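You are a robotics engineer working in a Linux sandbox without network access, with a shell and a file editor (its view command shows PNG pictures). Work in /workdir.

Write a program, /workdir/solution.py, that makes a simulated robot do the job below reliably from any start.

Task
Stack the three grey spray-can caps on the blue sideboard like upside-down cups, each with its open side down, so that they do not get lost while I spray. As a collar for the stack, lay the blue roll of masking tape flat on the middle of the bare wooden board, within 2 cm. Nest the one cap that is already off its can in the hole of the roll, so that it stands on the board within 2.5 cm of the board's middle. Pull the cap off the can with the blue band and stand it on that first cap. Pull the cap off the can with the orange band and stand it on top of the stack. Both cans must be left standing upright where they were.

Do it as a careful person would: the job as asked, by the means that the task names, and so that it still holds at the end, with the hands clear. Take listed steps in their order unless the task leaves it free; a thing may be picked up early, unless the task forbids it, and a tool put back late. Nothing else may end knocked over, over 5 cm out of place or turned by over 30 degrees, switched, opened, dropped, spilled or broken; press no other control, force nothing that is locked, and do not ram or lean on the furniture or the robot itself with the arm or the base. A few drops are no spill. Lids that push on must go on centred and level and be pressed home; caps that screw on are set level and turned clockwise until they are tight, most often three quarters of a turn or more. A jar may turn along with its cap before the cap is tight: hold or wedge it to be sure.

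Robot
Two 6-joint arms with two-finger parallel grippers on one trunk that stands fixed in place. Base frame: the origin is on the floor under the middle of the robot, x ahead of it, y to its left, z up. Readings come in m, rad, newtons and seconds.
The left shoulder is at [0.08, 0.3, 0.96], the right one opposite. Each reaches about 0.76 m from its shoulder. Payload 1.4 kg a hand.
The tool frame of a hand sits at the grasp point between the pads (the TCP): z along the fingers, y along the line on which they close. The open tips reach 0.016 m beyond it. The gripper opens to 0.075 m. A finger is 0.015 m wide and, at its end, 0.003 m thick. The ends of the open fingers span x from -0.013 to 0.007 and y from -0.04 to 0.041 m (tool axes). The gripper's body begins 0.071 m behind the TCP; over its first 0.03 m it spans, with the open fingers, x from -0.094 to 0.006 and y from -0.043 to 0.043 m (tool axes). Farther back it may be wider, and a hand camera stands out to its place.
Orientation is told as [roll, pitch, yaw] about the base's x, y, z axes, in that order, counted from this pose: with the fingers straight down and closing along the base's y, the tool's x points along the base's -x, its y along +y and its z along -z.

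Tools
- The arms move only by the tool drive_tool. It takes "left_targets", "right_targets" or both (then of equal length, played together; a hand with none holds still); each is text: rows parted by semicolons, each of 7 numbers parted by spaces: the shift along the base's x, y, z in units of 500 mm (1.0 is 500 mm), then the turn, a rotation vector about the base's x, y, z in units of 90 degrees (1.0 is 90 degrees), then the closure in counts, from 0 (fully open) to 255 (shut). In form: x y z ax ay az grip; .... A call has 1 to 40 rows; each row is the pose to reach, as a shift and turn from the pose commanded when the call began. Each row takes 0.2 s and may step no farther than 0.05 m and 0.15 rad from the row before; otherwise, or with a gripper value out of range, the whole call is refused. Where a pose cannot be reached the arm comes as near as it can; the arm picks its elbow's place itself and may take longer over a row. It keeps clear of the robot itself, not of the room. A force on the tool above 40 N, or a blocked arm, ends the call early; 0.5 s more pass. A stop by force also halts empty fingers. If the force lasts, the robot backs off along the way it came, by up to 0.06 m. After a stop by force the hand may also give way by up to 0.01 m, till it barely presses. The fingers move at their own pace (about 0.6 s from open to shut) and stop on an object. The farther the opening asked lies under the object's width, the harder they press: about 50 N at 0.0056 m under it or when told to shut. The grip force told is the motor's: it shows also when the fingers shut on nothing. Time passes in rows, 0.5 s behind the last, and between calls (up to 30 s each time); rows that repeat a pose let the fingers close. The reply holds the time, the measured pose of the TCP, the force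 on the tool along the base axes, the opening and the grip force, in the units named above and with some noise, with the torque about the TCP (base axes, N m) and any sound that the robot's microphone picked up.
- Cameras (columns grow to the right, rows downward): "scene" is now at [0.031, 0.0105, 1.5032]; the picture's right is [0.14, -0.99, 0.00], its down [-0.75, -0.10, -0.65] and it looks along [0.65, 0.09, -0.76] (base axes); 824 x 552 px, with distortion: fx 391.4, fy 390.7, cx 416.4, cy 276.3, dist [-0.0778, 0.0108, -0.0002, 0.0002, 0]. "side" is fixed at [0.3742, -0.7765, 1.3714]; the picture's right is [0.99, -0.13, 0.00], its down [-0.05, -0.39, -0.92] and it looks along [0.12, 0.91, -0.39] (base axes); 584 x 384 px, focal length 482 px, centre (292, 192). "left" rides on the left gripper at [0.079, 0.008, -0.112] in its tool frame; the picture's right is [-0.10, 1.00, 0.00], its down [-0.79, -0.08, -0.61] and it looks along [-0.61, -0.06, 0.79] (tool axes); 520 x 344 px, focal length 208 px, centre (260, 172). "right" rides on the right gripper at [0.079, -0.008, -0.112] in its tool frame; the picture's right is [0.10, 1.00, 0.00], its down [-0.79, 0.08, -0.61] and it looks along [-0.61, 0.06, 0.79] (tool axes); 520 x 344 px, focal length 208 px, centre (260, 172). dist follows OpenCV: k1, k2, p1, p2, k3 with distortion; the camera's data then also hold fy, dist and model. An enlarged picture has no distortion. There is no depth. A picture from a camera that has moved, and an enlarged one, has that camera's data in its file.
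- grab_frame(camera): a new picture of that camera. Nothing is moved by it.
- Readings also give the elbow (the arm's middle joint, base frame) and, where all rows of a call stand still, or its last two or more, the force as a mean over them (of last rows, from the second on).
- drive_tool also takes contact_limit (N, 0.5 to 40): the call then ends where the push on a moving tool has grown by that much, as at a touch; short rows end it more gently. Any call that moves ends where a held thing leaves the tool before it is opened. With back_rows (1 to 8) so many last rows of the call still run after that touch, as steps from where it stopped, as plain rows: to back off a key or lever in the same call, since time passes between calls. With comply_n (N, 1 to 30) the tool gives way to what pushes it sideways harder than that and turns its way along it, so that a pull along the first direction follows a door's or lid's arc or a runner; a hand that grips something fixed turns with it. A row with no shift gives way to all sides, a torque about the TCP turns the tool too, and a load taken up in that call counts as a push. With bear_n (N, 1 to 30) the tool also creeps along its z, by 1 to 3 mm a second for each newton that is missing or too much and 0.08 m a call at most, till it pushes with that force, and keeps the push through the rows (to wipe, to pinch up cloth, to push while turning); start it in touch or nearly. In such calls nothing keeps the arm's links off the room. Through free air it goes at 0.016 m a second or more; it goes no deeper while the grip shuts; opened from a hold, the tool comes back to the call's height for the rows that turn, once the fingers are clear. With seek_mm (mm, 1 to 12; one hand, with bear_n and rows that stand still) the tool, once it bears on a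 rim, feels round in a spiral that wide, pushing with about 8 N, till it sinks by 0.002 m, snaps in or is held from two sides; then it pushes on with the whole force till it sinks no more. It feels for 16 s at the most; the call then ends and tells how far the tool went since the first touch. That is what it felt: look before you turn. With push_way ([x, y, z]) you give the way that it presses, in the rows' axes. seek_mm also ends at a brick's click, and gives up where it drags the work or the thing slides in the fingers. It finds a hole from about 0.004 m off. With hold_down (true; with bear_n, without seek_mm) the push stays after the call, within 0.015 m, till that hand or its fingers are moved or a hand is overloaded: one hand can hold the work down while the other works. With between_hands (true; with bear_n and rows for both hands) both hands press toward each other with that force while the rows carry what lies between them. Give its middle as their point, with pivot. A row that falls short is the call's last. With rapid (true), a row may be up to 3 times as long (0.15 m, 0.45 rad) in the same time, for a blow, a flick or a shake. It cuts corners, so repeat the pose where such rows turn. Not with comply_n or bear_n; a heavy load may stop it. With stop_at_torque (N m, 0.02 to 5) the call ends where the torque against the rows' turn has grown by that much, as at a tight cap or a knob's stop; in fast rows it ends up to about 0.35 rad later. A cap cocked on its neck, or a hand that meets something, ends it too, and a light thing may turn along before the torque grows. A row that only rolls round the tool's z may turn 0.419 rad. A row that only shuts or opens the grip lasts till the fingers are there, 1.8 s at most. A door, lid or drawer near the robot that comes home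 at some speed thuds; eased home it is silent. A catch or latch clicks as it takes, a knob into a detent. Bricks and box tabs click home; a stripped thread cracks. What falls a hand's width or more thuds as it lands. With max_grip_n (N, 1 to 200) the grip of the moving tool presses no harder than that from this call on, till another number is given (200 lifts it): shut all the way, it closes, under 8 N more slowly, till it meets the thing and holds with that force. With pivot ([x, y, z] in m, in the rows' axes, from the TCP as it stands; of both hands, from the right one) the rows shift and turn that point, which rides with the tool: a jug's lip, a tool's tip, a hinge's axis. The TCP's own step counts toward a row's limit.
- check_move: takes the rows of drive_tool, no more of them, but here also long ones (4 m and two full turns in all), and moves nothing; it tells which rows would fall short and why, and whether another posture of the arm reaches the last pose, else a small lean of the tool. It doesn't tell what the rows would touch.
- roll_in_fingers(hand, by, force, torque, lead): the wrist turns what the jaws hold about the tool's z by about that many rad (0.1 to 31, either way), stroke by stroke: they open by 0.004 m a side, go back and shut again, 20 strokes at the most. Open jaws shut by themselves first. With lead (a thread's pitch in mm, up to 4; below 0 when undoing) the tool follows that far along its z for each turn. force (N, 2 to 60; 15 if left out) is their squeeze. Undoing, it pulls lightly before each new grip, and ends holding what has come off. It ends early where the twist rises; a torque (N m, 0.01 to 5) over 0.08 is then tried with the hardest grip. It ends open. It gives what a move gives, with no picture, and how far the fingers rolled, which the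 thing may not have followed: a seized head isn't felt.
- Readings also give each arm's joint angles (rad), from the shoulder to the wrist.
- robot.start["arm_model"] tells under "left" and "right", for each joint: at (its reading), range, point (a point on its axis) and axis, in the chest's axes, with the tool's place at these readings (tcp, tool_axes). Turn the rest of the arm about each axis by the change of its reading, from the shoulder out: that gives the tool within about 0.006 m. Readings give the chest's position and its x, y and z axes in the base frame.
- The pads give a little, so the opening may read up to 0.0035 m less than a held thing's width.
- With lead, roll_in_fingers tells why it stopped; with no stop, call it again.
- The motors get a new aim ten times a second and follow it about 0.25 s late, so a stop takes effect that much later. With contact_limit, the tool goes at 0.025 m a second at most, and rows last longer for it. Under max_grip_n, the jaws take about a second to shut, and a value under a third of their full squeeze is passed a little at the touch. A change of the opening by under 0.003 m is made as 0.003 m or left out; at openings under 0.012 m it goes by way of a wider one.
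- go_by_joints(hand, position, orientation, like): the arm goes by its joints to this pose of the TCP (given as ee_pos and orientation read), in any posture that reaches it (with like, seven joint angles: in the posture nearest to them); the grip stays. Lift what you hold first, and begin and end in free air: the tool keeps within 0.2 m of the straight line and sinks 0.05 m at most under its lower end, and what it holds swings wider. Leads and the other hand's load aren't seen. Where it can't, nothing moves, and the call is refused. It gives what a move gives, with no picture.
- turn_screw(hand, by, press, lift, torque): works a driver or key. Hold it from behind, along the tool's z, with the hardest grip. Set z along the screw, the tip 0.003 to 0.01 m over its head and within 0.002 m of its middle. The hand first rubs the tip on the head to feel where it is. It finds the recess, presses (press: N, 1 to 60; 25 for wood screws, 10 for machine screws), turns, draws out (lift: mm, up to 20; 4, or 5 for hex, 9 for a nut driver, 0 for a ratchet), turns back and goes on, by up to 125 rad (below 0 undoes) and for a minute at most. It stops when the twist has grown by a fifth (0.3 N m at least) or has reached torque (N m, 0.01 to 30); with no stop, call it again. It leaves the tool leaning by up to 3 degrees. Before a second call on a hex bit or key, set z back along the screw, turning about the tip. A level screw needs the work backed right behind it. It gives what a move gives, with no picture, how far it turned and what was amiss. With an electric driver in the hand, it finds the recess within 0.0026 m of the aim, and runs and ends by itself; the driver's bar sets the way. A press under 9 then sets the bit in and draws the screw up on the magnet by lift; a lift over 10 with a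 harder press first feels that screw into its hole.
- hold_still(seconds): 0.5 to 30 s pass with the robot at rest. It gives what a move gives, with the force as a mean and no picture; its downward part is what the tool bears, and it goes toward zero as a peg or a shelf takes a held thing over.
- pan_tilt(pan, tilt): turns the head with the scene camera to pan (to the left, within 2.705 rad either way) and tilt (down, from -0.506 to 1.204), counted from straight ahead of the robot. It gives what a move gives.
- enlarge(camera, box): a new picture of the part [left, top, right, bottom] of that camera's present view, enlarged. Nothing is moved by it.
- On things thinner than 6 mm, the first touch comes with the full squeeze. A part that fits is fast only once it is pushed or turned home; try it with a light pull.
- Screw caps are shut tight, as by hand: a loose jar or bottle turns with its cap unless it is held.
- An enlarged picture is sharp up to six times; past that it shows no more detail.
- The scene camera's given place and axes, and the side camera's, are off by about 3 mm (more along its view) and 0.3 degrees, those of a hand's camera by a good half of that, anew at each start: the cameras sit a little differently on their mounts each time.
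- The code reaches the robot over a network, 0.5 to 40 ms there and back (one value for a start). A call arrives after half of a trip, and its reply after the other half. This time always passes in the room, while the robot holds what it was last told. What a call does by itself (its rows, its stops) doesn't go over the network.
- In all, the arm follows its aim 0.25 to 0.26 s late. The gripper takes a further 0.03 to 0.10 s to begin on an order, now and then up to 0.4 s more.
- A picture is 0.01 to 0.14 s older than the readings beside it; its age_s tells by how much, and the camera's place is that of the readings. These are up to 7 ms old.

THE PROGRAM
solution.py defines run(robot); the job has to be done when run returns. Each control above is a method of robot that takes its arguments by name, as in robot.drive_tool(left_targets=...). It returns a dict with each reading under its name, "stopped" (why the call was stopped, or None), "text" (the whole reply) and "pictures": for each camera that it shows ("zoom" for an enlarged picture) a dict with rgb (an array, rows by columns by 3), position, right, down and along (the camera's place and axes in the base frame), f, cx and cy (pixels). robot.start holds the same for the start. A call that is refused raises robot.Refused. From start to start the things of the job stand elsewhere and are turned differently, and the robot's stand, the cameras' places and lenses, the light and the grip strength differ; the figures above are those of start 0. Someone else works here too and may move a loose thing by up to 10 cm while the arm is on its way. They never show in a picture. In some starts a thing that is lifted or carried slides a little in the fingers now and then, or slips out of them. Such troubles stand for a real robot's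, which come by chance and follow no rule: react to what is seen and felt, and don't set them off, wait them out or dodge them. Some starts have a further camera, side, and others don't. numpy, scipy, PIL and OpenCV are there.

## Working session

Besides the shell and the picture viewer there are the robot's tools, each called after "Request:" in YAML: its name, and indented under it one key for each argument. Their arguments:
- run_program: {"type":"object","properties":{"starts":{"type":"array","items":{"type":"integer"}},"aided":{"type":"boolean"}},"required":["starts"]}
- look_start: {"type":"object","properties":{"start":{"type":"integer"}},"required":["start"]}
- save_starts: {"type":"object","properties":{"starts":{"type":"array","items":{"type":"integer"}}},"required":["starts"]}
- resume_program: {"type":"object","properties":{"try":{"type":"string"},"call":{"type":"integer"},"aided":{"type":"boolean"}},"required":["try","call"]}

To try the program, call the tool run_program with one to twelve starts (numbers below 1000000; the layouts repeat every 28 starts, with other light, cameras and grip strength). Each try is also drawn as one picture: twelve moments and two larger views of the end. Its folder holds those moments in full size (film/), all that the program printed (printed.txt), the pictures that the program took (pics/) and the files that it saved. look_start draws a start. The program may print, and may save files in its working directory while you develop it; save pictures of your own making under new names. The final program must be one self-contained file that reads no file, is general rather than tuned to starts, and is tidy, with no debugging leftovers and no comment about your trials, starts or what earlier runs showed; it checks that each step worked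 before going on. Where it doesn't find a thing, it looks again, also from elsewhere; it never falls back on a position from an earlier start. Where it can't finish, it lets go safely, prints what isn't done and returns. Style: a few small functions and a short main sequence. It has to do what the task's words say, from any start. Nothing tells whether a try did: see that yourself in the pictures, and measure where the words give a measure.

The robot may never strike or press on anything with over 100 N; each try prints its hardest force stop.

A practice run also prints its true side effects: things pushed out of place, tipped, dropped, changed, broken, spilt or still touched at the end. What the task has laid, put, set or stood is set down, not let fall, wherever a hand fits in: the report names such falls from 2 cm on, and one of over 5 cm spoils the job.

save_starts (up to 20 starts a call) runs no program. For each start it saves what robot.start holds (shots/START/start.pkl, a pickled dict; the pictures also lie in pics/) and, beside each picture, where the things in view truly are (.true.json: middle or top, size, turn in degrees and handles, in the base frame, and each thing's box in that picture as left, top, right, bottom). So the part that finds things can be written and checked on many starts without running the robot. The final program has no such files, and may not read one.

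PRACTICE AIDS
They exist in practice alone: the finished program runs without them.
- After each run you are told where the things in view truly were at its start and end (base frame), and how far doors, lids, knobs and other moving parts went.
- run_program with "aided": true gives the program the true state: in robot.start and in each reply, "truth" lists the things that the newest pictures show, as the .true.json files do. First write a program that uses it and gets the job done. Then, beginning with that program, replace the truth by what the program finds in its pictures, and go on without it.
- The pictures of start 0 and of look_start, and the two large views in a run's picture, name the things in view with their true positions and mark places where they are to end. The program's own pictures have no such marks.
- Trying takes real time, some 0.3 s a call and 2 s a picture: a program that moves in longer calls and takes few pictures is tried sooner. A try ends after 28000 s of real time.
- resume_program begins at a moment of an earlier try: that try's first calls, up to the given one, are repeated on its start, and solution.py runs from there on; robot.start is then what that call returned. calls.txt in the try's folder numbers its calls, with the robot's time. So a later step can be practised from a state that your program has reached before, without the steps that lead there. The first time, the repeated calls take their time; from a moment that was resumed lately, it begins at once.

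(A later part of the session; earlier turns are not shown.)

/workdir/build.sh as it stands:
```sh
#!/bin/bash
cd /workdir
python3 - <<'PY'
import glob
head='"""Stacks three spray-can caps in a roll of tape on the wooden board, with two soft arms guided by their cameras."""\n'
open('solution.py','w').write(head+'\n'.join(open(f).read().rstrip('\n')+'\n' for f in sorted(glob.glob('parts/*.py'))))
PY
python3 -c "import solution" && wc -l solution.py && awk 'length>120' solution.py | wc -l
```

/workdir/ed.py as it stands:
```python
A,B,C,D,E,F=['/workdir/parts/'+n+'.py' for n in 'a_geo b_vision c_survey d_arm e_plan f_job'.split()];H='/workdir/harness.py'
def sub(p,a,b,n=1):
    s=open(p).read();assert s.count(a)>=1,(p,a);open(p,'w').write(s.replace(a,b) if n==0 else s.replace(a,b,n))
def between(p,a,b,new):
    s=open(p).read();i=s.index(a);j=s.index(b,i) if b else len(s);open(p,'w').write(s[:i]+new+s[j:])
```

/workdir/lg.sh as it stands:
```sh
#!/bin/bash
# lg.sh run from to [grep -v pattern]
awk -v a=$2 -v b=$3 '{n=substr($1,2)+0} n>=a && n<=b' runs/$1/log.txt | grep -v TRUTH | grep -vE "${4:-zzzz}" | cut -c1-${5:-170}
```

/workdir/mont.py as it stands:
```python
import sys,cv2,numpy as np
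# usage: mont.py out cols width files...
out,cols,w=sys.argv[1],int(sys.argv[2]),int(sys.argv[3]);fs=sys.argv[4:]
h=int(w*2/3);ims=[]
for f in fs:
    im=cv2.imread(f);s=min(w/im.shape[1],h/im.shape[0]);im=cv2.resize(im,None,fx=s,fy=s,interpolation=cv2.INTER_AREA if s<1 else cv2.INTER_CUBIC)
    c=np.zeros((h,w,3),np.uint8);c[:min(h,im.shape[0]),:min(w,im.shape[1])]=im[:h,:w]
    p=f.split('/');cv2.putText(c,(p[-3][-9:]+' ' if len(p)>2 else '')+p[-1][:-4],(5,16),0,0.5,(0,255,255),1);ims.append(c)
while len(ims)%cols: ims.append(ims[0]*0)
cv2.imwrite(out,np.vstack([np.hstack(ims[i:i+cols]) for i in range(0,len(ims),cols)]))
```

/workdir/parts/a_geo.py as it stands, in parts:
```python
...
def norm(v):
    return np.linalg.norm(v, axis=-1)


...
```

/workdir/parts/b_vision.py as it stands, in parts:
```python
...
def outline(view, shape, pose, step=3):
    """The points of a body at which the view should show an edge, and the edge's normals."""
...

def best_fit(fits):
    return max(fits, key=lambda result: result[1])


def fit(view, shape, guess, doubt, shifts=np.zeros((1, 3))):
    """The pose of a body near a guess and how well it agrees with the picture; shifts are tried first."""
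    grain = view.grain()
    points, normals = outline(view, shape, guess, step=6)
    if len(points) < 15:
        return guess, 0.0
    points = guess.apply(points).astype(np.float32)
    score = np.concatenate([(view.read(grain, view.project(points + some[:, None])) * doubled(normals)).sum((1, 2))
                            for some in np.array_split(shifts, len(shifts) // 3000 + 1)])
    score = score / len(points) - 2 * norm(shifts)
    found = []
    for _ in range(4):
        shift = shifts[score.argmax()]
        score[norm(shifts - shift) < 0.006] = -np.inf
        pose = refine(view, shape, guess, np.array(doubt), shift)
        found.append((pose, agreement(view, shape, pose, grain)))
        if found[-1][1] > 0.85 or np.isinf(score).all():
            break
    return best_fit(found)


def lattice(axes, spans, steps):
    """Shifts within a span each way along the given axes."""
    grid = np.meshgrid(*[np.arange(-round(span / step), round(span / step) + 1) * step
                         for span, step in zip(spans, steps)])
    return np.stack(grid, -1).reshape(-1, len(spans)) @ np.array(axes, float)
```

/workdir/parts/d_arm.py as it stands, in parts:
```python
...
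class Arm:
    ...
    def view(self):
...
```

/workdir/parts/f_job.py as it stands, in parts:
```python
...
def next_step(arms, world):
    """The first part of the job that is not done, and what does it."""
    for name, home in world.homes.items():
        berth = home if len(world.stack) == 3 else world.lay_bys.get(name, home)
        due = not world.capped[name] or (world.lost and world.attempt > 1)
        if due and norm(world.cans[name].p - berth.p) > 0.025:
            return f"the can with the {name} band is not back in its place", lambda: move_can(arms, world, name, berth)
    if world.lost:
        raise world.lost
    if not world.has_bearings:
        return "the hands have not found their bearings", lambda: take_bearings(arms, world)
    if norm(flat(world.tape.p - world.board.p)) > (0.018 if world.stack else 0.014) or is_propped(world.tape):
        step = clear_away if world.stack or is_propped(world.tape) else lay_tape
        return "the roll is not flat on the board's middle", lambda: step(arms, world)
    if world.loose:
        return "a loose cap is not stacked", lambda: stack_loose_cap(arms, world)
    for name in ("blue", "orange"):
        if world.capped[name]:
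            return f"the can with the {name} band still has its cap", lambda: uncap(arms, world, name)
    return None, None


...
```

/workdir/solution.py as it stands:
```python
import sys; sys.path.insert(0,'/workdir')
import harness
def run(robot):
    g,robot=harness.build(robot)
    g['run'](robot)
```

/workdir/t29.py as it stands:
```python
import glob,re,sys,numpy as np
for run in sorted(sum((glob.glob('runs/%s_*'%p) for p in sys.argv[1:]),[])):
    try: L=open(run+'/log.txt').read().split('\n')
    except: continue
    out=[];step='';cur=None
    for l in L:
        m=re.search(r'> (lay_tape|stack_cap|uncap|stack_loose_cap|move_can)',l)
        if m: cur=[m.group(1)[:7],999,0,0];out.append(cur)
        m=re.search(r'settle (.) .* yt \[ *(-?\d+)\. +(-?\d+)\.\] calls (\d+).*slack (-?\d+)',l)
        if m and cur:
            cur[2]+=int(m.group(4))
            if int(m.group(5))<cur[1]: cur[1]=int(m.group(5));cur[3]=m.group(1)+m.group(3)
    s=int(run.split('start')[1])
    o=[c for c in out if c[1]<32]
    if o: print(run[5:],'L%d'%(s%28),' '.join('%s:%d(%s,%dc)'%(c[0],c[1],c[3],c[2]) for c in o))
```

Request:
run_program:
  starts: [220,229,257,230,234,237,214,248]
  aided: true

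```text
start 220: the program ran to its end; ended at 534 s after 444 calls; force stops 0; side effects: none; picture: runs/041_start220/film.png
truly, at the start (base frame, m): masking tape middle [0.491, 0.142, 0.812], turned 115.0 degrees; bare sample board middle [0.698, -0.053, 0.809], turned 68.0 degrees; lid middle [0.46, -0.062, 0.826], turned 90.0 degrees; spray can middle [0.478, 0.286, 0.889], turned -48.0 degrees; lid middle [0.478, 0.286, 0.973], turned -48.0 degrees; spray can middle [0.462, -0.182, 0.889], turned 158.0 degrees; lid middle [0.462, -0.182, 0.973], turned 158.0 degrees; hand vacuum power button middle [0.556, -0.442, 0.952], slid to -0.0 (shut 0.0, open 0.002); hand vacuum middle [0.57, -0.521, 0.876], turned 100.0 degrees; top sideboard drawer middle [0.524, -0.15, 0.63], slid to 0.0 (shut 0.0, open 0.308); kitchen scale middle [0.66, 0.368, 0.809], turned 90.0 degrees
truly, at the end (base frame, m): masking tape middle [0.692, -0.054, 0.83], turned 88.0 degrees; bare sample board middle [0.698, -0.053, 0.809], turned 68.0 degrees; lid middle [0.69, -0.057, 0.844], turned 105.0 degrees; spray can middle [0.477, 0.287, 0.889], turned -48.0 degrees; lid middle [0.69, -0.056, 0.895], turned -177.0 degrees; spray can middle [0.461, -0.186, 0.889], turned 158.0 degrees; lid middle [0.691, -0.056, 0.947], turned -119.0 degrees; dial middle [0.47, 0.418, 0.848], turned to 0.0 degrees (shut 0.0, open 355.0); hand vacuum power button middle [0.556, -0.442, 0.952], slid to -0.0 (shut 0.0, open 0.002); kitchen timer middle [0.47, 0.418, 0.817], turned 90.0 degrees; hand vacuum middle [0.57, -0.521, 0.876], turned 100.0 degrees; kitchen scale middle [0.66, 0.368, 0.809], turned 90.0 degrees
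truly, parts that move: hand vacuum power button slides from 0 (shut) to 2 (open) mm: -0 at the start, -0 to -0 on the way, -0 at the end; top sideboard drawer slides from 0 (shut) to 308 (open) mm: 0 at the start, 0 to 0 on the way, 0 at the end; dial turns from 0 (shut) to 355 (open) degrees: 0 at the start, 0 to 0 on the way, 0 at the end; kitchen scale tare button slides from 0 (shut) to 2 (open) mm: -0 at the start, -0 to -0 on the way, -0 at the end; left sideboard door turns from 0 (shut) to 108 (open) degrees: 0 at the start, 0 to 0 on the way, 0 at the end
#444 The caps are stacked in the roll and both cans are in their places.

start 229: the program ran to its end; ended at 891 s after 697 calls; force stops 0; side effects: none; picture: runs/041_start229/film.png
truly, at the start (base frame, m): masking tape middle [0.445, 0.148, 0.812], turned 115.0 degrees; bare sample board middle [0.731, -0.073, 0.809], turned 101.0 degrees; lid middle [0.503, -0.03, 0.826], turned 90.0 degrees; spray can middle [0.472, 0.29, 0.889], turned 139.0 degrees; lid middle [0.472, 0.29, 0.973], turned 139.0 degrees; spray can middle [0.527, -0.163, 0.889], turned -160.0 degrees; lid middle [0.527, -0.163, 0.973], turned -160.0 degrees; hand vacuum middle [0.57, -0.521, 0.876], turned 100.0 degrees; top sideboard drawer middle [0.524, -0.15, 0.63], slid to 0.0 (shut 0.0, open 0.308); kitchen scale middle [0.703, 0.4, 0.809], turned 90.0 degrees
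truly, at the end (base frame, m): masking tape middle [0.724, -0.074, 0.83], turned 59.0 degrees; bare sample board middle [0.731, -0.073, 0.809], turned 101.0 degrees; lid middle [0.724, -0.076, 0.844], turned 77.0 degrees; spray can middle [0.463, 0.268, 0.889], turned 172.0 degrees; lid middle [0.723, -0.077, 0.895], turned 8.0 degrees; spray can middle [0.522, -0.163, 0.889], turned -166.0 degrees; lid middle [0.724, -0.077, 0.947], turned -23.0 degrees; hand vacuum power button middle [0.556, -0.442, 0.952], slid to -0.0 (shut 0.0, open 0.002); dial middle [0.513, 0.45, 0.848], turned to 0.0 degrees (shut 0.0, open 355.0); kitchen timer middle [0.513, 0.45, 0.817], turned 90.0 degrees; hand vacuum middle [0.57, -0.521, 0.876], turned 100.0 degrees
truly, parts that move: top sideboard drawer slides from 0 (shut) to 308 (open) mm: 0 at the start, 0 to 0 on the way, 0 at the end; dial turns from 0 (shut) to 355 (open) degrees: 0 at the start, 0 to 0 on the way, 0 at the end; hand vacuum power button slides from 0 (shut) to 2 (open) mm: -0 at the start, -0 to -0 on the way, -0 at the end; left sideboard door turns from 0 (shut) to 108 (open) degrees: 0 at the start, 0 to 0 on the way, 0 at the end; kitchen scale tare button slides from 0 (shut) to 2 (open) mm: -0 at the start, -0 to -0 on the way, -0 at the end
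#233 STOP stopped in row 24 (left hand): the held thing left the tool; the commanded pose is now the measured one
#233 Setback: stopped in row 24 (left hand): the held thing left the tool; the commanded pose is now the measured o
#313 STOP stopped in row 6 (left hand): the held thing left the tool; the commanded pose is now the measured one
#313 Setback: stopped in row 6 (left hand): the held thing left the tool; the commanded pose is now the measured on
#697 The caps are stacked in the roll and both cans are in their places.

start 257: the program ran to its end; ended at 781 s after 597 calls; force stops 0; side effects: none; picture: runs/041_start257/film.png
truly, at the start (base frame, m): masking tape middle [0.445, 0.148, 0.812], turned 115.0 degrees; bare sample board middle [0.731, -0.073, 0.809], turned 101.0 degrees; lid middle [0.503, -0.03, 0.826], turned 90.0 degrees; spray can middle [0.472, 0.29, 0.889], turned 139.0 degrees; lid middle [0.472, 0.29, 0.973], turned 139.0 degrees; spray can middle [0.527, -0.163, 0.889], turned -160.0 degrees; lid middle [0.527, -0.163, 0.973], turned -160.0 degrees; hand vacuum middle [0.57, -0.521, 0.876], turned 100.0 degrees; top sideboard drawer middle [0.524, -0.15, 0.63], slid to 0.0 (shut 0.0, open 0.308); kitchen scale middle [0.703, 0.4, 0.809], turned 90.0 degrees
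truly, at the end (base frame, m): masking tape middle [0.727, -0.076, 0.83], turned 61.0 degrees; bare sample board middle [0.731, -0.073, 0.809], turned 101.0 degrees; lid middle [0.727, -0.076, 0.844], turned 76.0 degrees; spray can middle [0.472, 0.29, 0.889], turned 139.0 degrees; lid middle [0.727, -0.077, 0.895], turned 29.0 degrees; spray can middle [0.527, -0.162, 0.889], turned -146.0 degrees; lid middle [0.73, -0.076, 0.947], turned -23.0 degrees; hand vacuum power button middle [0.556, -0.442, 0.952], slid to -0.0 (shut 0.0, open 0.002); dial middle [0.513, 0.45, 0.848], turned to 0.0 degrees (shut 0.0, open 355.0); kitchen timer middle [0.513, 0.45, 0.817], turned 90.0 degrees; hand vacuum middle [0.57, -0.521, 0.876], turned 100.0 degrees
truly, parts that move: top sideboard drawer slides from 0 (shut) to 308 (open) mm: 0 at the start, 0 to 0 on the way, 0 at the end; dial turns from 0 (shut) to 355 (open) degrees: 0 at the start, 0 to 0 on the way, 0 at the end; hand vacuum power button slides from 0 (shut) to 2 (open) mm: -0 at the start, -0 to -0 on the way, -0 at the end; left sideboard door turns from 0 (shut) to 108 (open) degrees: 0 at the start, 0 to 0 on the way, 0 at the end; kitchen scale tare button slides from 0 (shut) to 2 (open) mm: -0 at the start, -0 to -0 on the way, -0 at the end
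#516 Setback: the left hand does not see the thing where it was.
#528 Setback: the left hand does not see the thing where it was.
#597 The caps are stacked in the roll and both cans are in their places.

start 230: the program ran to its end; ended at 528 s after 424 calls; force stops 0; side effects: none; picture: runs/041_start230/film.png
truly, at the start (base frame, m): masking tape middle [0.423, 0.005, 0.812], turned 85.0 degrees; bare sample board middle [0.691, 0.03, 0.809], turned -8.0 degrees; lid middle [0.46, -0.102, 0.826], turned 90.0 degrees; spray can middle [0.445, 0.166, 0.889], turned 90.0 degrees; lid middle [0.445, 0.166, 0.973], turned 90.0 degrees; spray can middle [0.495, -0.202, 0.889], turned -88.0 degrees; lid middle [0.495, -0.202, 0.973], turned -88.0 degrees; dial middle [0.47, 0.378, 0.848], turned to 0.0 degrees (shut 0.0, open 355.0); kitchen timer middle [0.47, 0.378, 0.817], turned 90.0 degrees; hand vacuum power button middle [0.556, -0.442, 0.952], slid to -0.0 (shut 0.0, open 0.002); hand vacuum middle [0.57, -0.521, 0.876], turned 100.0 degrees; kitchen scale middle [0.66, 0.328, 0.809], turned 90.0 degrees; top sideboard drawer middle [0.524, -0.15, 0.63], slid to 0.0 (shut 0.0, open 0.308); kitchen scale tare button middle [0.746, 0.383, 0.819], slid to -0.0 (shut 0.0, open 0.002)
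truly, at the end (base frame, m): masking tape middle [0.685, 0.029, 0.83], turned 93.0 degrees; bare sample board middle [0.691, 0.03, 0.809], turned -8.0 degrees; lid middle [0.685, 0.03, 0.844], turned 112.0 degrees; spray can middle [0.443, 0.169, 0.889], turned 89.0 degrees; lid middle [0.685, 0.029, 0.895], turned 8.0 degrees; spray can middle [0.494, -0.199, 0.889], turned -88.0 degrees; lid middle [0.686, 0.028, 0.947], turned 95.0 degrees; hand vacuum power button middle [0.556, -0.442, 0.952], slid to -0.0 (shut 0.0, open 0.002); dial middle [0.47, 0.378, 0.848], turned to 0.0 degrees (shut 0.0, open 355.0); kitchen timer middle [0.47, 0.378, 0.817], turned 90.0 degrees; hand vacuum middle [0.57, -0.521, 0.876], turned 100.0 degrees
truly, parts that move: dial turns from 0 (shut) to 355 (open) degrees: 0 at the start, 0 to 0 on the way, 0 at the end; hand vacuum power button slides from 0 (shut) to 2 (open) mm: -0 at the start, -0 to -0 on the way, -0 at the end; top sideboard drawer slides from 0 (shut) to 308 (open) mm: 0 at the start, 0 to 0 on the way, 0 at the end; kitchen scale tare button slides from 0 (shut) to 2 (open) mm: -0 at the start, -0 to -0 on the way, -0 at the end
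#424 The caps are stacked in the roll and both cans are in their places.

start 234: the program ran to its end; ended at 701 s after 520 calls; force stops 0; side effects: none; picture: runs/041_start234/film.png
truly, at the start (base frame, m): masking tape middle [0.475, 0.014, 0.812], turned -90.0 degrees; bare sample board middle [0.699, -0.035, 0.809], turned 73.0 degrees; lid middle [0.46, -0.093, 0.826], turned 90.0 degrees; spray can middle [0.417, 0.182, 0.889], turned 137.0 degrees; lid middle [0.417, 0.182, 0.973], turned 137.0 degrees; spray can middle [0.412, -0.185, 0.889], turned 65.0 degrees; lid middle [0.412, -0.185, 0.973], turned 65.0 degrees; dial middle [0.47, 0.387, 0.848], turned to 0.0 degrees (shut 0.0, open 355.0); kitchen timer middle [0.47, 0.387, 0.817], turned 90.0 degrees; kitchen scale middle [0.66, 0.337, 0.809], turned 90.0 degrees; top sideboard drawer middle [0.524, -0.25, 0.63], slid to 0.0 (shut 0.0, open 0.308); hand vacuum power button middle [0.556, -0.542, 0.952], slid to -0.0 (shut 0.0, open 0.002); hand vacuum middle [0.57, -0.621, 0.876], turned 100.0 degrees; kitchen scale tare button middle [0.746, 0.392, 0.819], slid to -0.0 (shut 0.0, open 0.002)
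truly, at the end (base frame, m): masking tape middle [0.695, -0.025, 0.83], turned -80.0 degrees; bare sample board middle [0.699, -0.035, 0.809], turned 72.0 degrees; lid middle [0.696, -0.026, 0.844], turned 73.0 degrees; spray can middle [0.417, 0.186, 0.889], turned 138.0 degrees; lid middle [0.694, -0.028, 0.895], turned 35.0 degrees; spray can middle [0.402, -0.184, 0.889], turned 64.0 degrees; lid middle [0.693, -0.026, 0.947], turned 168.0 degrees; dial middle [0.47, 0.387, 0.848], turned to 0.0 degrees (shut 0.0, open 355.0); hand vacuum power button middle [0.556, -0.542, 0.952], slid to -0.0 (shut 0.0, open 0.002); kitchen timer middle [0.47, 0.387, 0.817], turned 90.0 degrees; hand vacuum middle [0.57, -0.621, 0.876], turned 100.0 degrees
truly, parts that move: dial turns from 0 (shut) to 355 (open) degrees: 0 at the start, 0 to 0 on the way, 0 at the end; top sideboard drawer slides from 0 (shut) to 308 (open) mm: 0 at the start, 0 to 0 on the way, 0 at the end; hand vacuum power button slides from 0 (shut) to 2 (open) mm: -0 at the start, -0 to -0 on the way, -0 at the end; kitchen scale tare button slides from 0 (shut) to 2 (open) mm: -0 at the start, -0 to -0 on the way, -0 at the end; left sideboard door turns from 0 (shut) to 108 (open) degrees: 0 at the start, 0 to 0 on the way, 0 at the end
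#520 The caps are stacked in the roll and both cans are in their places.

start 237: the program ran to its end; ended at 552 s after 453 calls; force stops 0; side effects: none; picture: runs/041_start237/film.png
truly, at the start (base frame, m): masking tape middle [0.463, 0.042, 0.812], turned 106.0 degrees; bare sample board middle [0.699, -0.045, 0.809], turned -71.0 degrees; lid middle [0.46, -0.076, 0.826], turned 90.0 degrees; spray can middle [0.494, 0.275, 0.889], turned 101.0 degrees; lid middle [0.494, 0.275, 0.973], turned 101.0 degrees; spray can middle [0.517, -0.191, 0.889], turned -38.0 degrees; lid middle [0.517, -0.191, 0.973], turned -38.0 degrees; dial middle [0.47, 0.404, 0.848], turned to 0.0 degrees (shut 0.0, open 355.0); kitchen timer middle [0.47, 0.404, 0.817], turned 90.0 degrees; hand vacuum power button middle [0.556, -0.442, 0.952], slid to -0.0 (shut 0.0, open 0.002); hand vacuum middle [0.57, -0.521, 0.876], turned 100.0 degrees; top sideboard drawer middle [0.524, -0.15, 0.63], slid to 0.0 (shut 0.0, open 0.308); kitchen scale middle [0.66, 0.354, 0.809], turned 90.0 degrees
truly, at the end (base frame, m): masking tape middle [0.692, -0.041, 0.83], turned 101.0 degrees; bare sample board middle [0.699, -0.045, 0.809], turned -71.0 degrees; lid middle [0.693, -0.043, 0.844], turned 68.0 degrees; spray can middle [0.491, 0.266, 0.889], turned 97.0 degrees; lid middle [0.692, -0.043, 0.895], turned -79.0 degrees; spray can middle [0.513, -0.189, 0.889], turned -39.0 degrees; lid middle [0.693, -0.044, 0.947], turned 119.0 degrees; hand vacuum power button middle [0.556, -0.442, 0.952], slid to -0.0 (shut 0.0, open 0.002); dial middle [0.47, 0.404, 0.848], turned to 0.0 degrees (shut 0.0, open 355.0); kitchen timer middle [0.47, 0.404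, 0.817], turned 90.0 degrees; hand vacuum middle [0.57, -0.521, 0.876], turned 100.0 degrees
truly, parts that move: dial turns from 0 (shut) to 355 (open) degrees: 0 at the start, 0 to 0 on the way, 0 at the end; hand vacuum power button slides from 0 (shut) to 2 (open) mm: -0 at the start, -0 to -0 on the way, -0 at the end; top sideboard drawer slides from 0 (shut) to 308 (open) mm: 0 at the start, 0 to 0 on the way, 0 at the end; kitchen scale tare button slides from 0 (shut) to 2 (open) mm: -0 at the start, -0 to -0 on the way, -0 at the end
#453 The caps are stacked in the roll and both cans are in their places.

start 214: the program ran to its end; ended at 587 s after 468 calls; force stops 0; side effects: none; picture: runs/041_start214/film.png
truly, at the start (base frame, m): masking tape middle [0.47, 0.069, 0.812], turned 90.0 degrees; bare sample board middle [0.654, 0.066, 0.809], turned 15.0 degrees; lid middle [0.46, -0.061, 0.826], turned 90.0 degrees; spray can middle [0.474, 0.186, 0.889], turned 122.0 degrees; lid middle [0.474, 0.186, 0.973], turned 122.0 degrees; spray can middle [0.415, -0.207, 0.889], turned -85.0 degrees; lid middle [0.415, -0.207, 0.973], turned -85.0 degrees; dial middle [0.47, 0.419, 0.848], turned to 0.0 degrees (shut 0.0, open 355.0); kitchen timer middle [0.47, 0.419, 0.817], turned 90.0 degrees; hand vacuum middle [0.57, -0.421, 0.876], turned 100.0 degrees; hand vacuum power button middle [0.556, -0.342, 0.952], slid to -0.0 (shut 0.0, open 0.002); kitchen scale middle [0.66, 0.369, 0.809], turned 90.0 degrees
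truly, at the end (base frame, m): masking tape middle [0.658, 0.064, 0.83], turned 91.0 degrees; bare sample board middle [0.654, 0.066, 0.809], turned 15.0 degrees; lid middle [0.656, 0.065, 0.844], turned 128.0 degrees; spray can middle [0.473, 0.183, 0.889], turned 122.0 degrees; lid middle [0.656, 0.067, 0.895], turned -27.0 degrees; spray can middle [0.411, -0.213, 0.889], turned -86.0 degrees; lid middle [0.656, 0.069, 0.947], turned 17.0 degrees; dial middle [0.47, 0.419, 0.848], turned to 0.0 degrees (shut 0.0, open 355.0); hand vacuum power button middle [0.556, -0.342, 0.952], slid to -0.0 (shut 0.0, open 0.002); kitchen timer middle [0.47, 0.419, 0.817], turned 90.0 degrees; hand vacuum middle [0.57, -0.421, 0.876], turned 100.0 degrees
truly, parts that move: dial turns from 0 (shut) to 355 (open) degrees: 0 at the start, 0 to 0 on the way, 0 at the end; hand vacuum power button slides from 0 (shut) to 2 (open) mm: -0 at the start, -0 to -0 on the way, -0 at the end; top sideboard drawer slides from 0 (shut) to 308 (open) mm: 0 at the start, 0 to 0 on the way, 0 at the end; kitchen scale tare button slides from 0 (shut) to 2 (open) mm: -0 at the start, -0 to -0 on the way, -0 at the end; middle sideboard drawer slides from 0 (shut) to 308 (open) mm: 0 at the start, 0 to 0 on the way, 0 at the end
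#67 STOP stopped in row 3 (left hand): the held thing left the tool; the commanded pose is now the measured one
#67 Setback: stopped in row 3 (left hand): the held thing left the tool; the commanded pose is now the measured on
#341 Setback: the right hand does not see the thing where it was.
#468 The caps are stacked in the roll and both cans are in their places.

start 248: the program ran to its end; ended at 544 s after 464 calls; force stops 0; side effects: none; picture: runs/041_start248/film.png
truly, at the start (base frame, m): masking tape middle [0.491, 0.142, 0.812], turned 115.0 degrees; bare sample board middle [0.698, -0.053, 0.809], turned 68.0 degrees; lid middle [0.46, -0.062, 0.826], turned 90.0 degrees; spray can middle [0.478, 0.286, 0.889], turned -48.0 degrees; lid middle [0.478, 0.286, 0.973], turned -48.0 degrees; spray can middle [0.462, -0.182, 0.889], turned 158.0 degrees; lid middle [0.462, -0.182, 0.973], turned 158.0 degrees; dial middle [0.47, 0.418, 0.848], turned to 0.0 degrees (shut 0.0, open 355.0); kitchen timer middle [0.47, 0.418, 0.817], turned 90.0 degrees; hand vacuum power button middle [0.556, -0.442, 0.952], slid to -0.0 (shut 0.0, open 0.002); hand vacuum middle [0.57, -0.521, 0.876], turned 100.0 degrees; top sideboard drawer middle [0.524, -0.15, 0.63], slid to 0.0 (shut 0.0, open 0.308); kitchen scale middle [0.66, 0.368, 0.809], turned 90.0 degrees
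truly, at the end (base frame, m): masking tape middle [0.694, -0.049, 0.83], turned 96.0 degrees; bare sample board middle [0.698, -0.053, 0.809], turned 68.0 degrees; lid middle [0.693, -0.048, 0.844], turned 71.0 degrees; spray can middle [0.477, 0.284, 0.889], turned -49.0 degrees; lid middle [0.692, -0.05, 0.895], turned -174.0 degrees; spray can middle [0.461, -0.186, 0.889], turned 157.0 degrees; lid middle [0.693, -0.051, 0.947], turned -117.0 degrees; dial middle [0.47, 0.418, 0.848], turned to 0.0 degrees (shut 0.0, open 355.0); hand vacuum power button middle [0.556, -0.442, 0.952], slid to -0.0 (shut 0.0, open 0.002); kitchen timer middle [0.47, 0.418, 0.817], turned 90.0 degrees; hand vacuum middle [0.57, -0.521, 0.876], turned 100.0 degrees; kitchen scale middle [0.66, 0.368, 0.809], turned 90.0 degrees
truly, parts that move: dial turns from 0 (shut) to 355 (open) degrees: 0 at the start, 0 to 0 on the way, 0 at the end; hand vacuum power button slides from 0 (shut) to 2 (open) mm: -0 at the start, -0 to -0 on the way, -0 at the end; top sideboard drawer slides from 0 (shut) to 308 (open) mm: 0 at the start, 0 to 0 on the way, 0 at the end; kitchen scale tare button slides from 0 (shut) to 2 (open) mm: -0 at the start, -0 to -0 on the way, -0 at the end; left sideboard door turns from 0 (shut) to 108 (open) degrees: 0 at the start, 0 to 0 on the way, 0 at the end
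#464 The caps are stacked in the roll and both cans are in their places.
```

```bash
cd /workdir; cat solution.py | head -3; python3 t29.py 041; echo; ./lg.sh 041_start229 222 262 'scene|    d ' 170 | head -70
```

```text
import sys; sys.path.insert(0,'/workdir')
import harness
def run(robot):
041_start214 L18 lay_tap:25(l45,6c) uncap:29(r82,5c) uncap:29(r82,12c)
041_start220 L24 lay_tap:22(r58,28c) stack_c:20(r64,8c) stack_c:23(l76,20c)
041_start229 L5 lay_tap:22(r57,9c) stack_c:24(r63,15c) stack_c:23(r68,13c) stack_c:23(r67,14c)
041_start230 L6 stack_c:24(l58,10c) uncap:30(l72,20c)
041_start234 L10 lay_tap:24(r56,10c) stack_c:23(r64,18c) uncap:31(l82,10c) stack_c:26(l75,12c)
041_start237 L13 lay_tap:23(r55,16c) stack_c:24(r62,4c) stack_c:14(l79,26c)
041_start248 L24 lay_tap:24(r57,14c) stack_c:21(r64,14c) stack_c:30(l77,27c)
041_start257 L5 lay_tap:24(r58,7c) stack_c:24(r64,10c) stack_c:22(r71,13c)

#225 295s   settle l [0.436 0.266 0.915] yt [33. 82.] calls 6 miss [-0.2  0.4  0.9] lead [-2.  1.  2.] slack 43
#226 295s   fit CAN_TOP hand [0.4684 0.2879 0.8012] d [-0.7 -0.4  1.2] tilt 0.0 q 0.85
#228 297s   settle l [0.469 0.288 0.91 ] yt [33. 82.] calls 2 miss [-0.8 -0.1  0.9] lead [ 2. -0. -0.] slack 48
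#229 299s     T ('spray ', [0.473, 0.289, 0.889], 0) ('lid', [0.473, 0.289, 0.973], 0)
#229 299s   grip l (0.058, 200) -> 0.0651 51.5
#229 299s > carry_can left blue
#230 300s     T ('spray ', [0.464, 0.292, 0.891], 4) ('lid', [0.47, 0.29, 0.975], 4)
#231 301s     T ('spray ', [0.468, 0.291, 0.898], 3) ('lid', [0.473, 0.289, 0.981], 3)
#232 302s     T ('spray ', [0.473, 0.289, 0.905], 2) ('lid', [0.475, 0.288, 0.989], 2)
#232 302s   route l [0.441 0.    0.937] [-80.  82.] n 26 cost 0.2 0.2 0.0 cpu 2.0
#233 309s     T ('spray ', [0.463, 0.146, 0.889], 0) ('lid', [0.463, 0.146, 0.973], 0)
#233 309s STOP stopped in row 24 (left hand): the held thing left the tool; the commanded pose is now the measured one
#233 309s Setback: stopped in row 24 (left hand): the held thing left the tool; the commanded pose is now the measured one.
#233 309s > let_go left
#234 310s     T ('spray ', [0.464, 0.147, 0.889], 0) ('lid', [0.464, 0.147, 0.973], 0)
#234 310s   grip l (0.075,) -> 0.0747 0.2
#235 312s > park left
#235 312s   route l [0.3  0.42 1.08] [27. 60.] n 17 cost 0.1 0.1 0.0 cpu 1.7
#236 318s > park right
#243 320s SURVEY board [ 0.7278 -0.0766] tape [ 0.7202 -0.0783  0.818 ] stack [array([ 0.7205, -0.0797,  0.818 ])] loose [] {'orange': (array([ 0.5239, -0.2597]), True), 
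#243 320s > uncap blue
#243 320s > plan_pull left
#243 320s > plan_pull right
#243 320s > shut_on left
#243 320s   route l [0.419 0.206 0.93 ] [-56.  82.] n 23 cost 0.0 0.1 0.1 cpu 1.3
#245 345s   fit CAN_TOP hand [0.4645 0.1392 0.8023] d [ 3.6 -4.1  2.3] tilt 0.0 q 0.87
#245 345s   corr l [ 3. -1. -5.] [ 0. -0. -0.]
#247 347s   settle l [0.439 0.177 0.915] yt [-56.  82.] calls 2 miss [-0.3 -0.5  0.6] lead [ 3. -1. -2.] slack 50
#248 347s   fit CAN_TOP hand [0.4598 0.1435 0.7958] d [-1.1  0.2 -4.2] tilt 0.0 q 0.96
#249 348s   settle l [0.439 0.177 0.915] yt [-56.  82.] calls 1 miss [1.  0.  0.5] lead [ 2. -1. -2.] slack 49
#250 348s   fit CAN_TOP hand [0.4616 0.1436 0.8005] d [0.7 0.4 0.5] tilt 0.0 q 0.98
#251 350s   settle l [0.461 0.143 0.91 ] yt [-56.  82.] calls 1 miss [-0.4  0.5 -0.8] lead [ 3. -1. -1.] slack 48
#252 351s   grip l (0.058, 200) -> 0.0648 51.7
#252 351s > carry_can left blue
#253 352s     T ('spray ', [0.457, 0.147, 0.891], 3) ('lid', [0.462, 0.147, 0.974], 3)
#254 353s     T ('spray ', [0.457, 0.147, 0.897], 4) ('lid', [0.462, 0.147, 0.98], 4)
#255 354s     T ('spray ', [0.463, 0.147, 0.906], 1) ('lid', [0.465, 0.146, 0.989], 1)
#255 354s   route l [ 0.442 -0.     0.935] [-80.  82.] n 10 cost 0.2 0.2 0.0 cpu 1.3
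#256 360s     T ('spray ', [0.447, -0.001, 0.926], 2) ('lid', [0.445, 0.0, 1.01], 2)
#257 361s     T ('spray ', [0.446, -0.001, 0.925], 2) ('lid', [0.445, 0.0, 1.009], 2)
#258 361s     T ('spray ', [0.444, 0.0, 0.922], 1) ('lid', [0.444, 0.001, 1.005], 1)
#259 362s     T ('spray ', [0.441, 0.001, 0.917], 1) ('lid', [0.442, 0.002, 1.001], 1)
#260 363s     T ('spray ', [0.442, 0.002, 0.915], 0) ('lid', [0.442, 0.002, 0.999], 0)
#261 364s     T ('spray ', [0.442, 0.002, 0.912], 0) ('lid', [0.443, 0.002, 0.996], 0)
#262 364s     T ('spray ', [0.444, 0.002, 0.908], 0) ('lid', [0.444, 0.001, 0.992], 0)
```

```bash
cd /workdir && ./lg.sh 041_start257 505 545 'scene|    d |    T ' 190 | head -40; echo; ./lg.sh 041_start214 335 343 'scene|    d ' 190
```

```text
#510 650s SURVEY board [ 0.7321 -0.0718] tape [ 0.7275 -0.0745  0.818 ] stack [array([ 0.7297, -0.0743,  0.818 ]), array([ 0.7297, -0.0743,  0.8692]), array([ 0.7297, -0.0743,  0.9204])] loo
#510 650s > move_can orange
#510 650s > shut_on left
#510 650s   route l [ 0.464 -0.227  0.93 ] [-52.  86.] n 34 cost 0.0 0.0 0.0 cpu 1.4
#512 663s   fit BARE_TOP hand [ 0.4977 -0.287   0.807 ] d [-12.4  -0.7   7. ] tilt 0.0 q 0.97
#512 663s   corr l [ 6. 10.  8.] [-0. -0.  0.]
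#515 666s   settle l [ 0.486 -0.255  0.915] yt [-52.  86.] calls 3 miss [-0.1 -0.3 -0.8] lead [-1.  0. -7.] slack 79
#516 666s   fit BARE_TOP hand [ 0.5237 -0.2981  0.8162] d [ 13.7 -11.8  16.2] tilt 0.0 q 0.86
#516 666s Setback: the left hand does not see the thing where it was.
#516 666s > let_go left
#517 667s   grip l (0.075,) -> 0.0749 0.1
#518 670s > park left
#518 670s   route l [0.3  0.42 1.08] [27. 60.] n 32 cost 0.0 0.0 0.0 cpu 2.1
#519 679s > park right
#526 680s SURVEY board [ 0.7328 -0.0714] tape [ 0.7282 -0.0742  0.818 ] stack [array([ 0.7306, -0.0741,  0.818 ]), array([ 0.7306, -0.0741,  0.8692]), array([ 0.7306, -0.0741,  0.9204])] loo
#526 680s > move_can orange
#526 680s > shut_on left
#526 680s   route l [ 0.464 -0.227  0.93 ] [-52.  86.] n 34 cost 0.0 0.0 0.0 cpu 1.8
#528 694s   fit BARE_TOP hand [ 0.5126 -0.3022  0.8191] d [  2.5 -15.9  19.1] tilt 0.0 q 0.85
#528 694s Setback: the left hand does not see the thing where it was.
#528 694s > park left
#528 694s   route l [0.3  0.42 1.08] [27. 60.] n 35 cost 0.0 0.0 0.0 cpu 1.9
#529 704s > park right
#536 705s SURVEY board [ 0.7309 -0.0721] tape [ 0.7263 -0.0748  0.818 ] stack [array([ 0.7283, -0.0745,  0.818 ]), array([ 0.7283, -0.0745,  0.8692]), array([ 0.7283, -0.0745,  0.9204])] loo
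#536 705s > move_can orange
#536 705s > shut_on left
#536 705s   route l [ 0.45  -0.225  0.93 ] [-48.  88.] n 33 cost 0.0 0.0 0.0 cpu 1.9
#538 719s   fit BARE_TOP hand [ 0.5014 -0.2854  0.8073] d [ 0.9 -4.8  7.3] tilt 0.0 q 0.86
#538 719s   corr l [ 7.  3. -4.] [-0. -0.  0.]
#541 722s   settle l [ 0.474 -0.251  0.915] yt [-48.  88.] calls 3 miss [ 0.4 -0.8  0.2] lead [ 1.  2. -5.] slack 78
#542 722s   fit BARE_TOP hand [ 0.5014 -0.2802  0.8032] d [0.9 0.4 3.2] tilt 0.0 q 0.82

#335 423s   settle r [ 0.391 -0.236  0.915] yt [50. 82.] calls 2 miss [ 0.2 -0.1  0.1] lead [ 2. -1.  1.] slack 29
#336 423s   fit CAN_TOP hand [ 0.415  -0.2091  0.8002] d [-1.6 -3.4  0.2] tilt 0.0 q 0.83
#338 424s   settle r [ 0.391 -0.236  0.915] yt [50. 82.] calls 2 miss [ 1.1 -0.5  0.7] lead [-2. -1.  0.] slack 29
#339 424s   fit CAN_TOP hand [ 0.4164 -0.2077  0.7993] d [-0.2 -2.  -0.7] tilt 0.0 q 0.88
#340 425s   settle r [ 0.391 -0.236  0.915] yt [50. 82.] calls 1 miss [-0.2 -0.7  0.7] lead [-2. -0. -1.] slack 29
#341 425s   fit CAN_TOP hand [ 0.4276 -0.1959  0.8109] d [11.   9.8 10.9] tilt 0.0 q 0.80
#341 425s Setback: the right hand does not see the thing where it was.
#341 425s > let_go right
#342 426s   grip r (0.075,) -> 0.075 0.0
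#343 429s > park left
#343 429s > park right
#343 429s   route r [ 0.3  -0.42  1.08] [-27.  60.] n 23 cost 1.6 1.6 0.0 cpu 1.2
```

```bash
cd /workdir && python3 mont.py /tmp/m1.png 3 560 runs/041_start257/fits/512_* runs/041_start257/fits/516_* runs/041_start257/fits/528_* runs/041_start214/fits/339_* runs/041_start214/fits/341_* runs/041_start257/fits/542_*
```

```text
(no output)
```

View /tmp/m1.png

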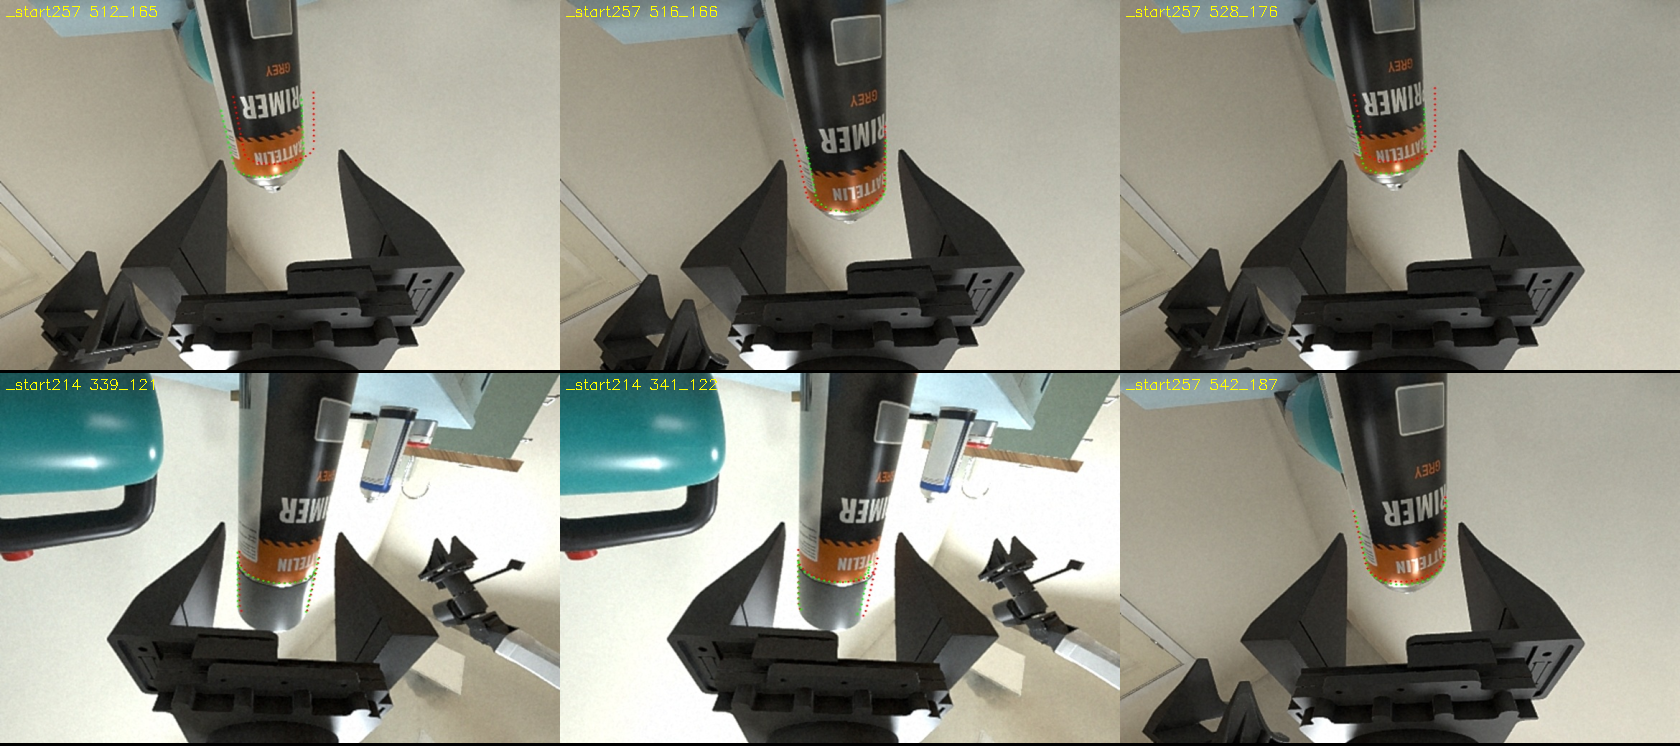

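```bash
cd /workdir && cat > /tmp/e3.py <<'PY'
import sys; sys.path.insert(0,'/workdir')
from ed import *
sub(B,'''    grain = view.grain()
    points, normals = outline(view, shape, guess, step=6)''','''    def worth(result):
        return result[1] - 4 * norm(result[0].p - guess.p)

    grain = view.grain()
    points, normals = outline(view, shape, guess, step=6)''')
sub(B,'''        if found[-1][1] > 0.85 or np.isinf(score).all():
            break
    return best_fit(found)''','''        if worth(found[-1]) > 0.85 or np.isinf(score).all():
            break
    return max(found, key=worth)''')
sub(B,'''def best_fit(fits):
    return max(fits, key=lambda result: result[1])


''','')
sub(B,'''def lattice(''','''def best_fit(fits):
    return max(fits, key=lambda result: result[1])


def lattice(''')
sub(F,"berth.p) > 0.025:","berth.p) > 0.02:")
PY
python3 /tmp/e3.py && ./build.sh && cp -r parts parts_v5 && cp solution.py good_042.py && python3 -m pyflakes solution.py 2>&1 | head; python3 -c "print([(s,s%28) for s in (301,303,306,310,313,316,319,322,325,329,332,335)])"
```

```text
1416 solution.py
0
python3.13: No module named pyflakes
[(301, 21), (303, 23), (306, 26), (310, 2), (313, 5), (316, 8), (319, 11), (322, 14), (325, 17), (329, 21), (332, 24), (335, 27)]
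```

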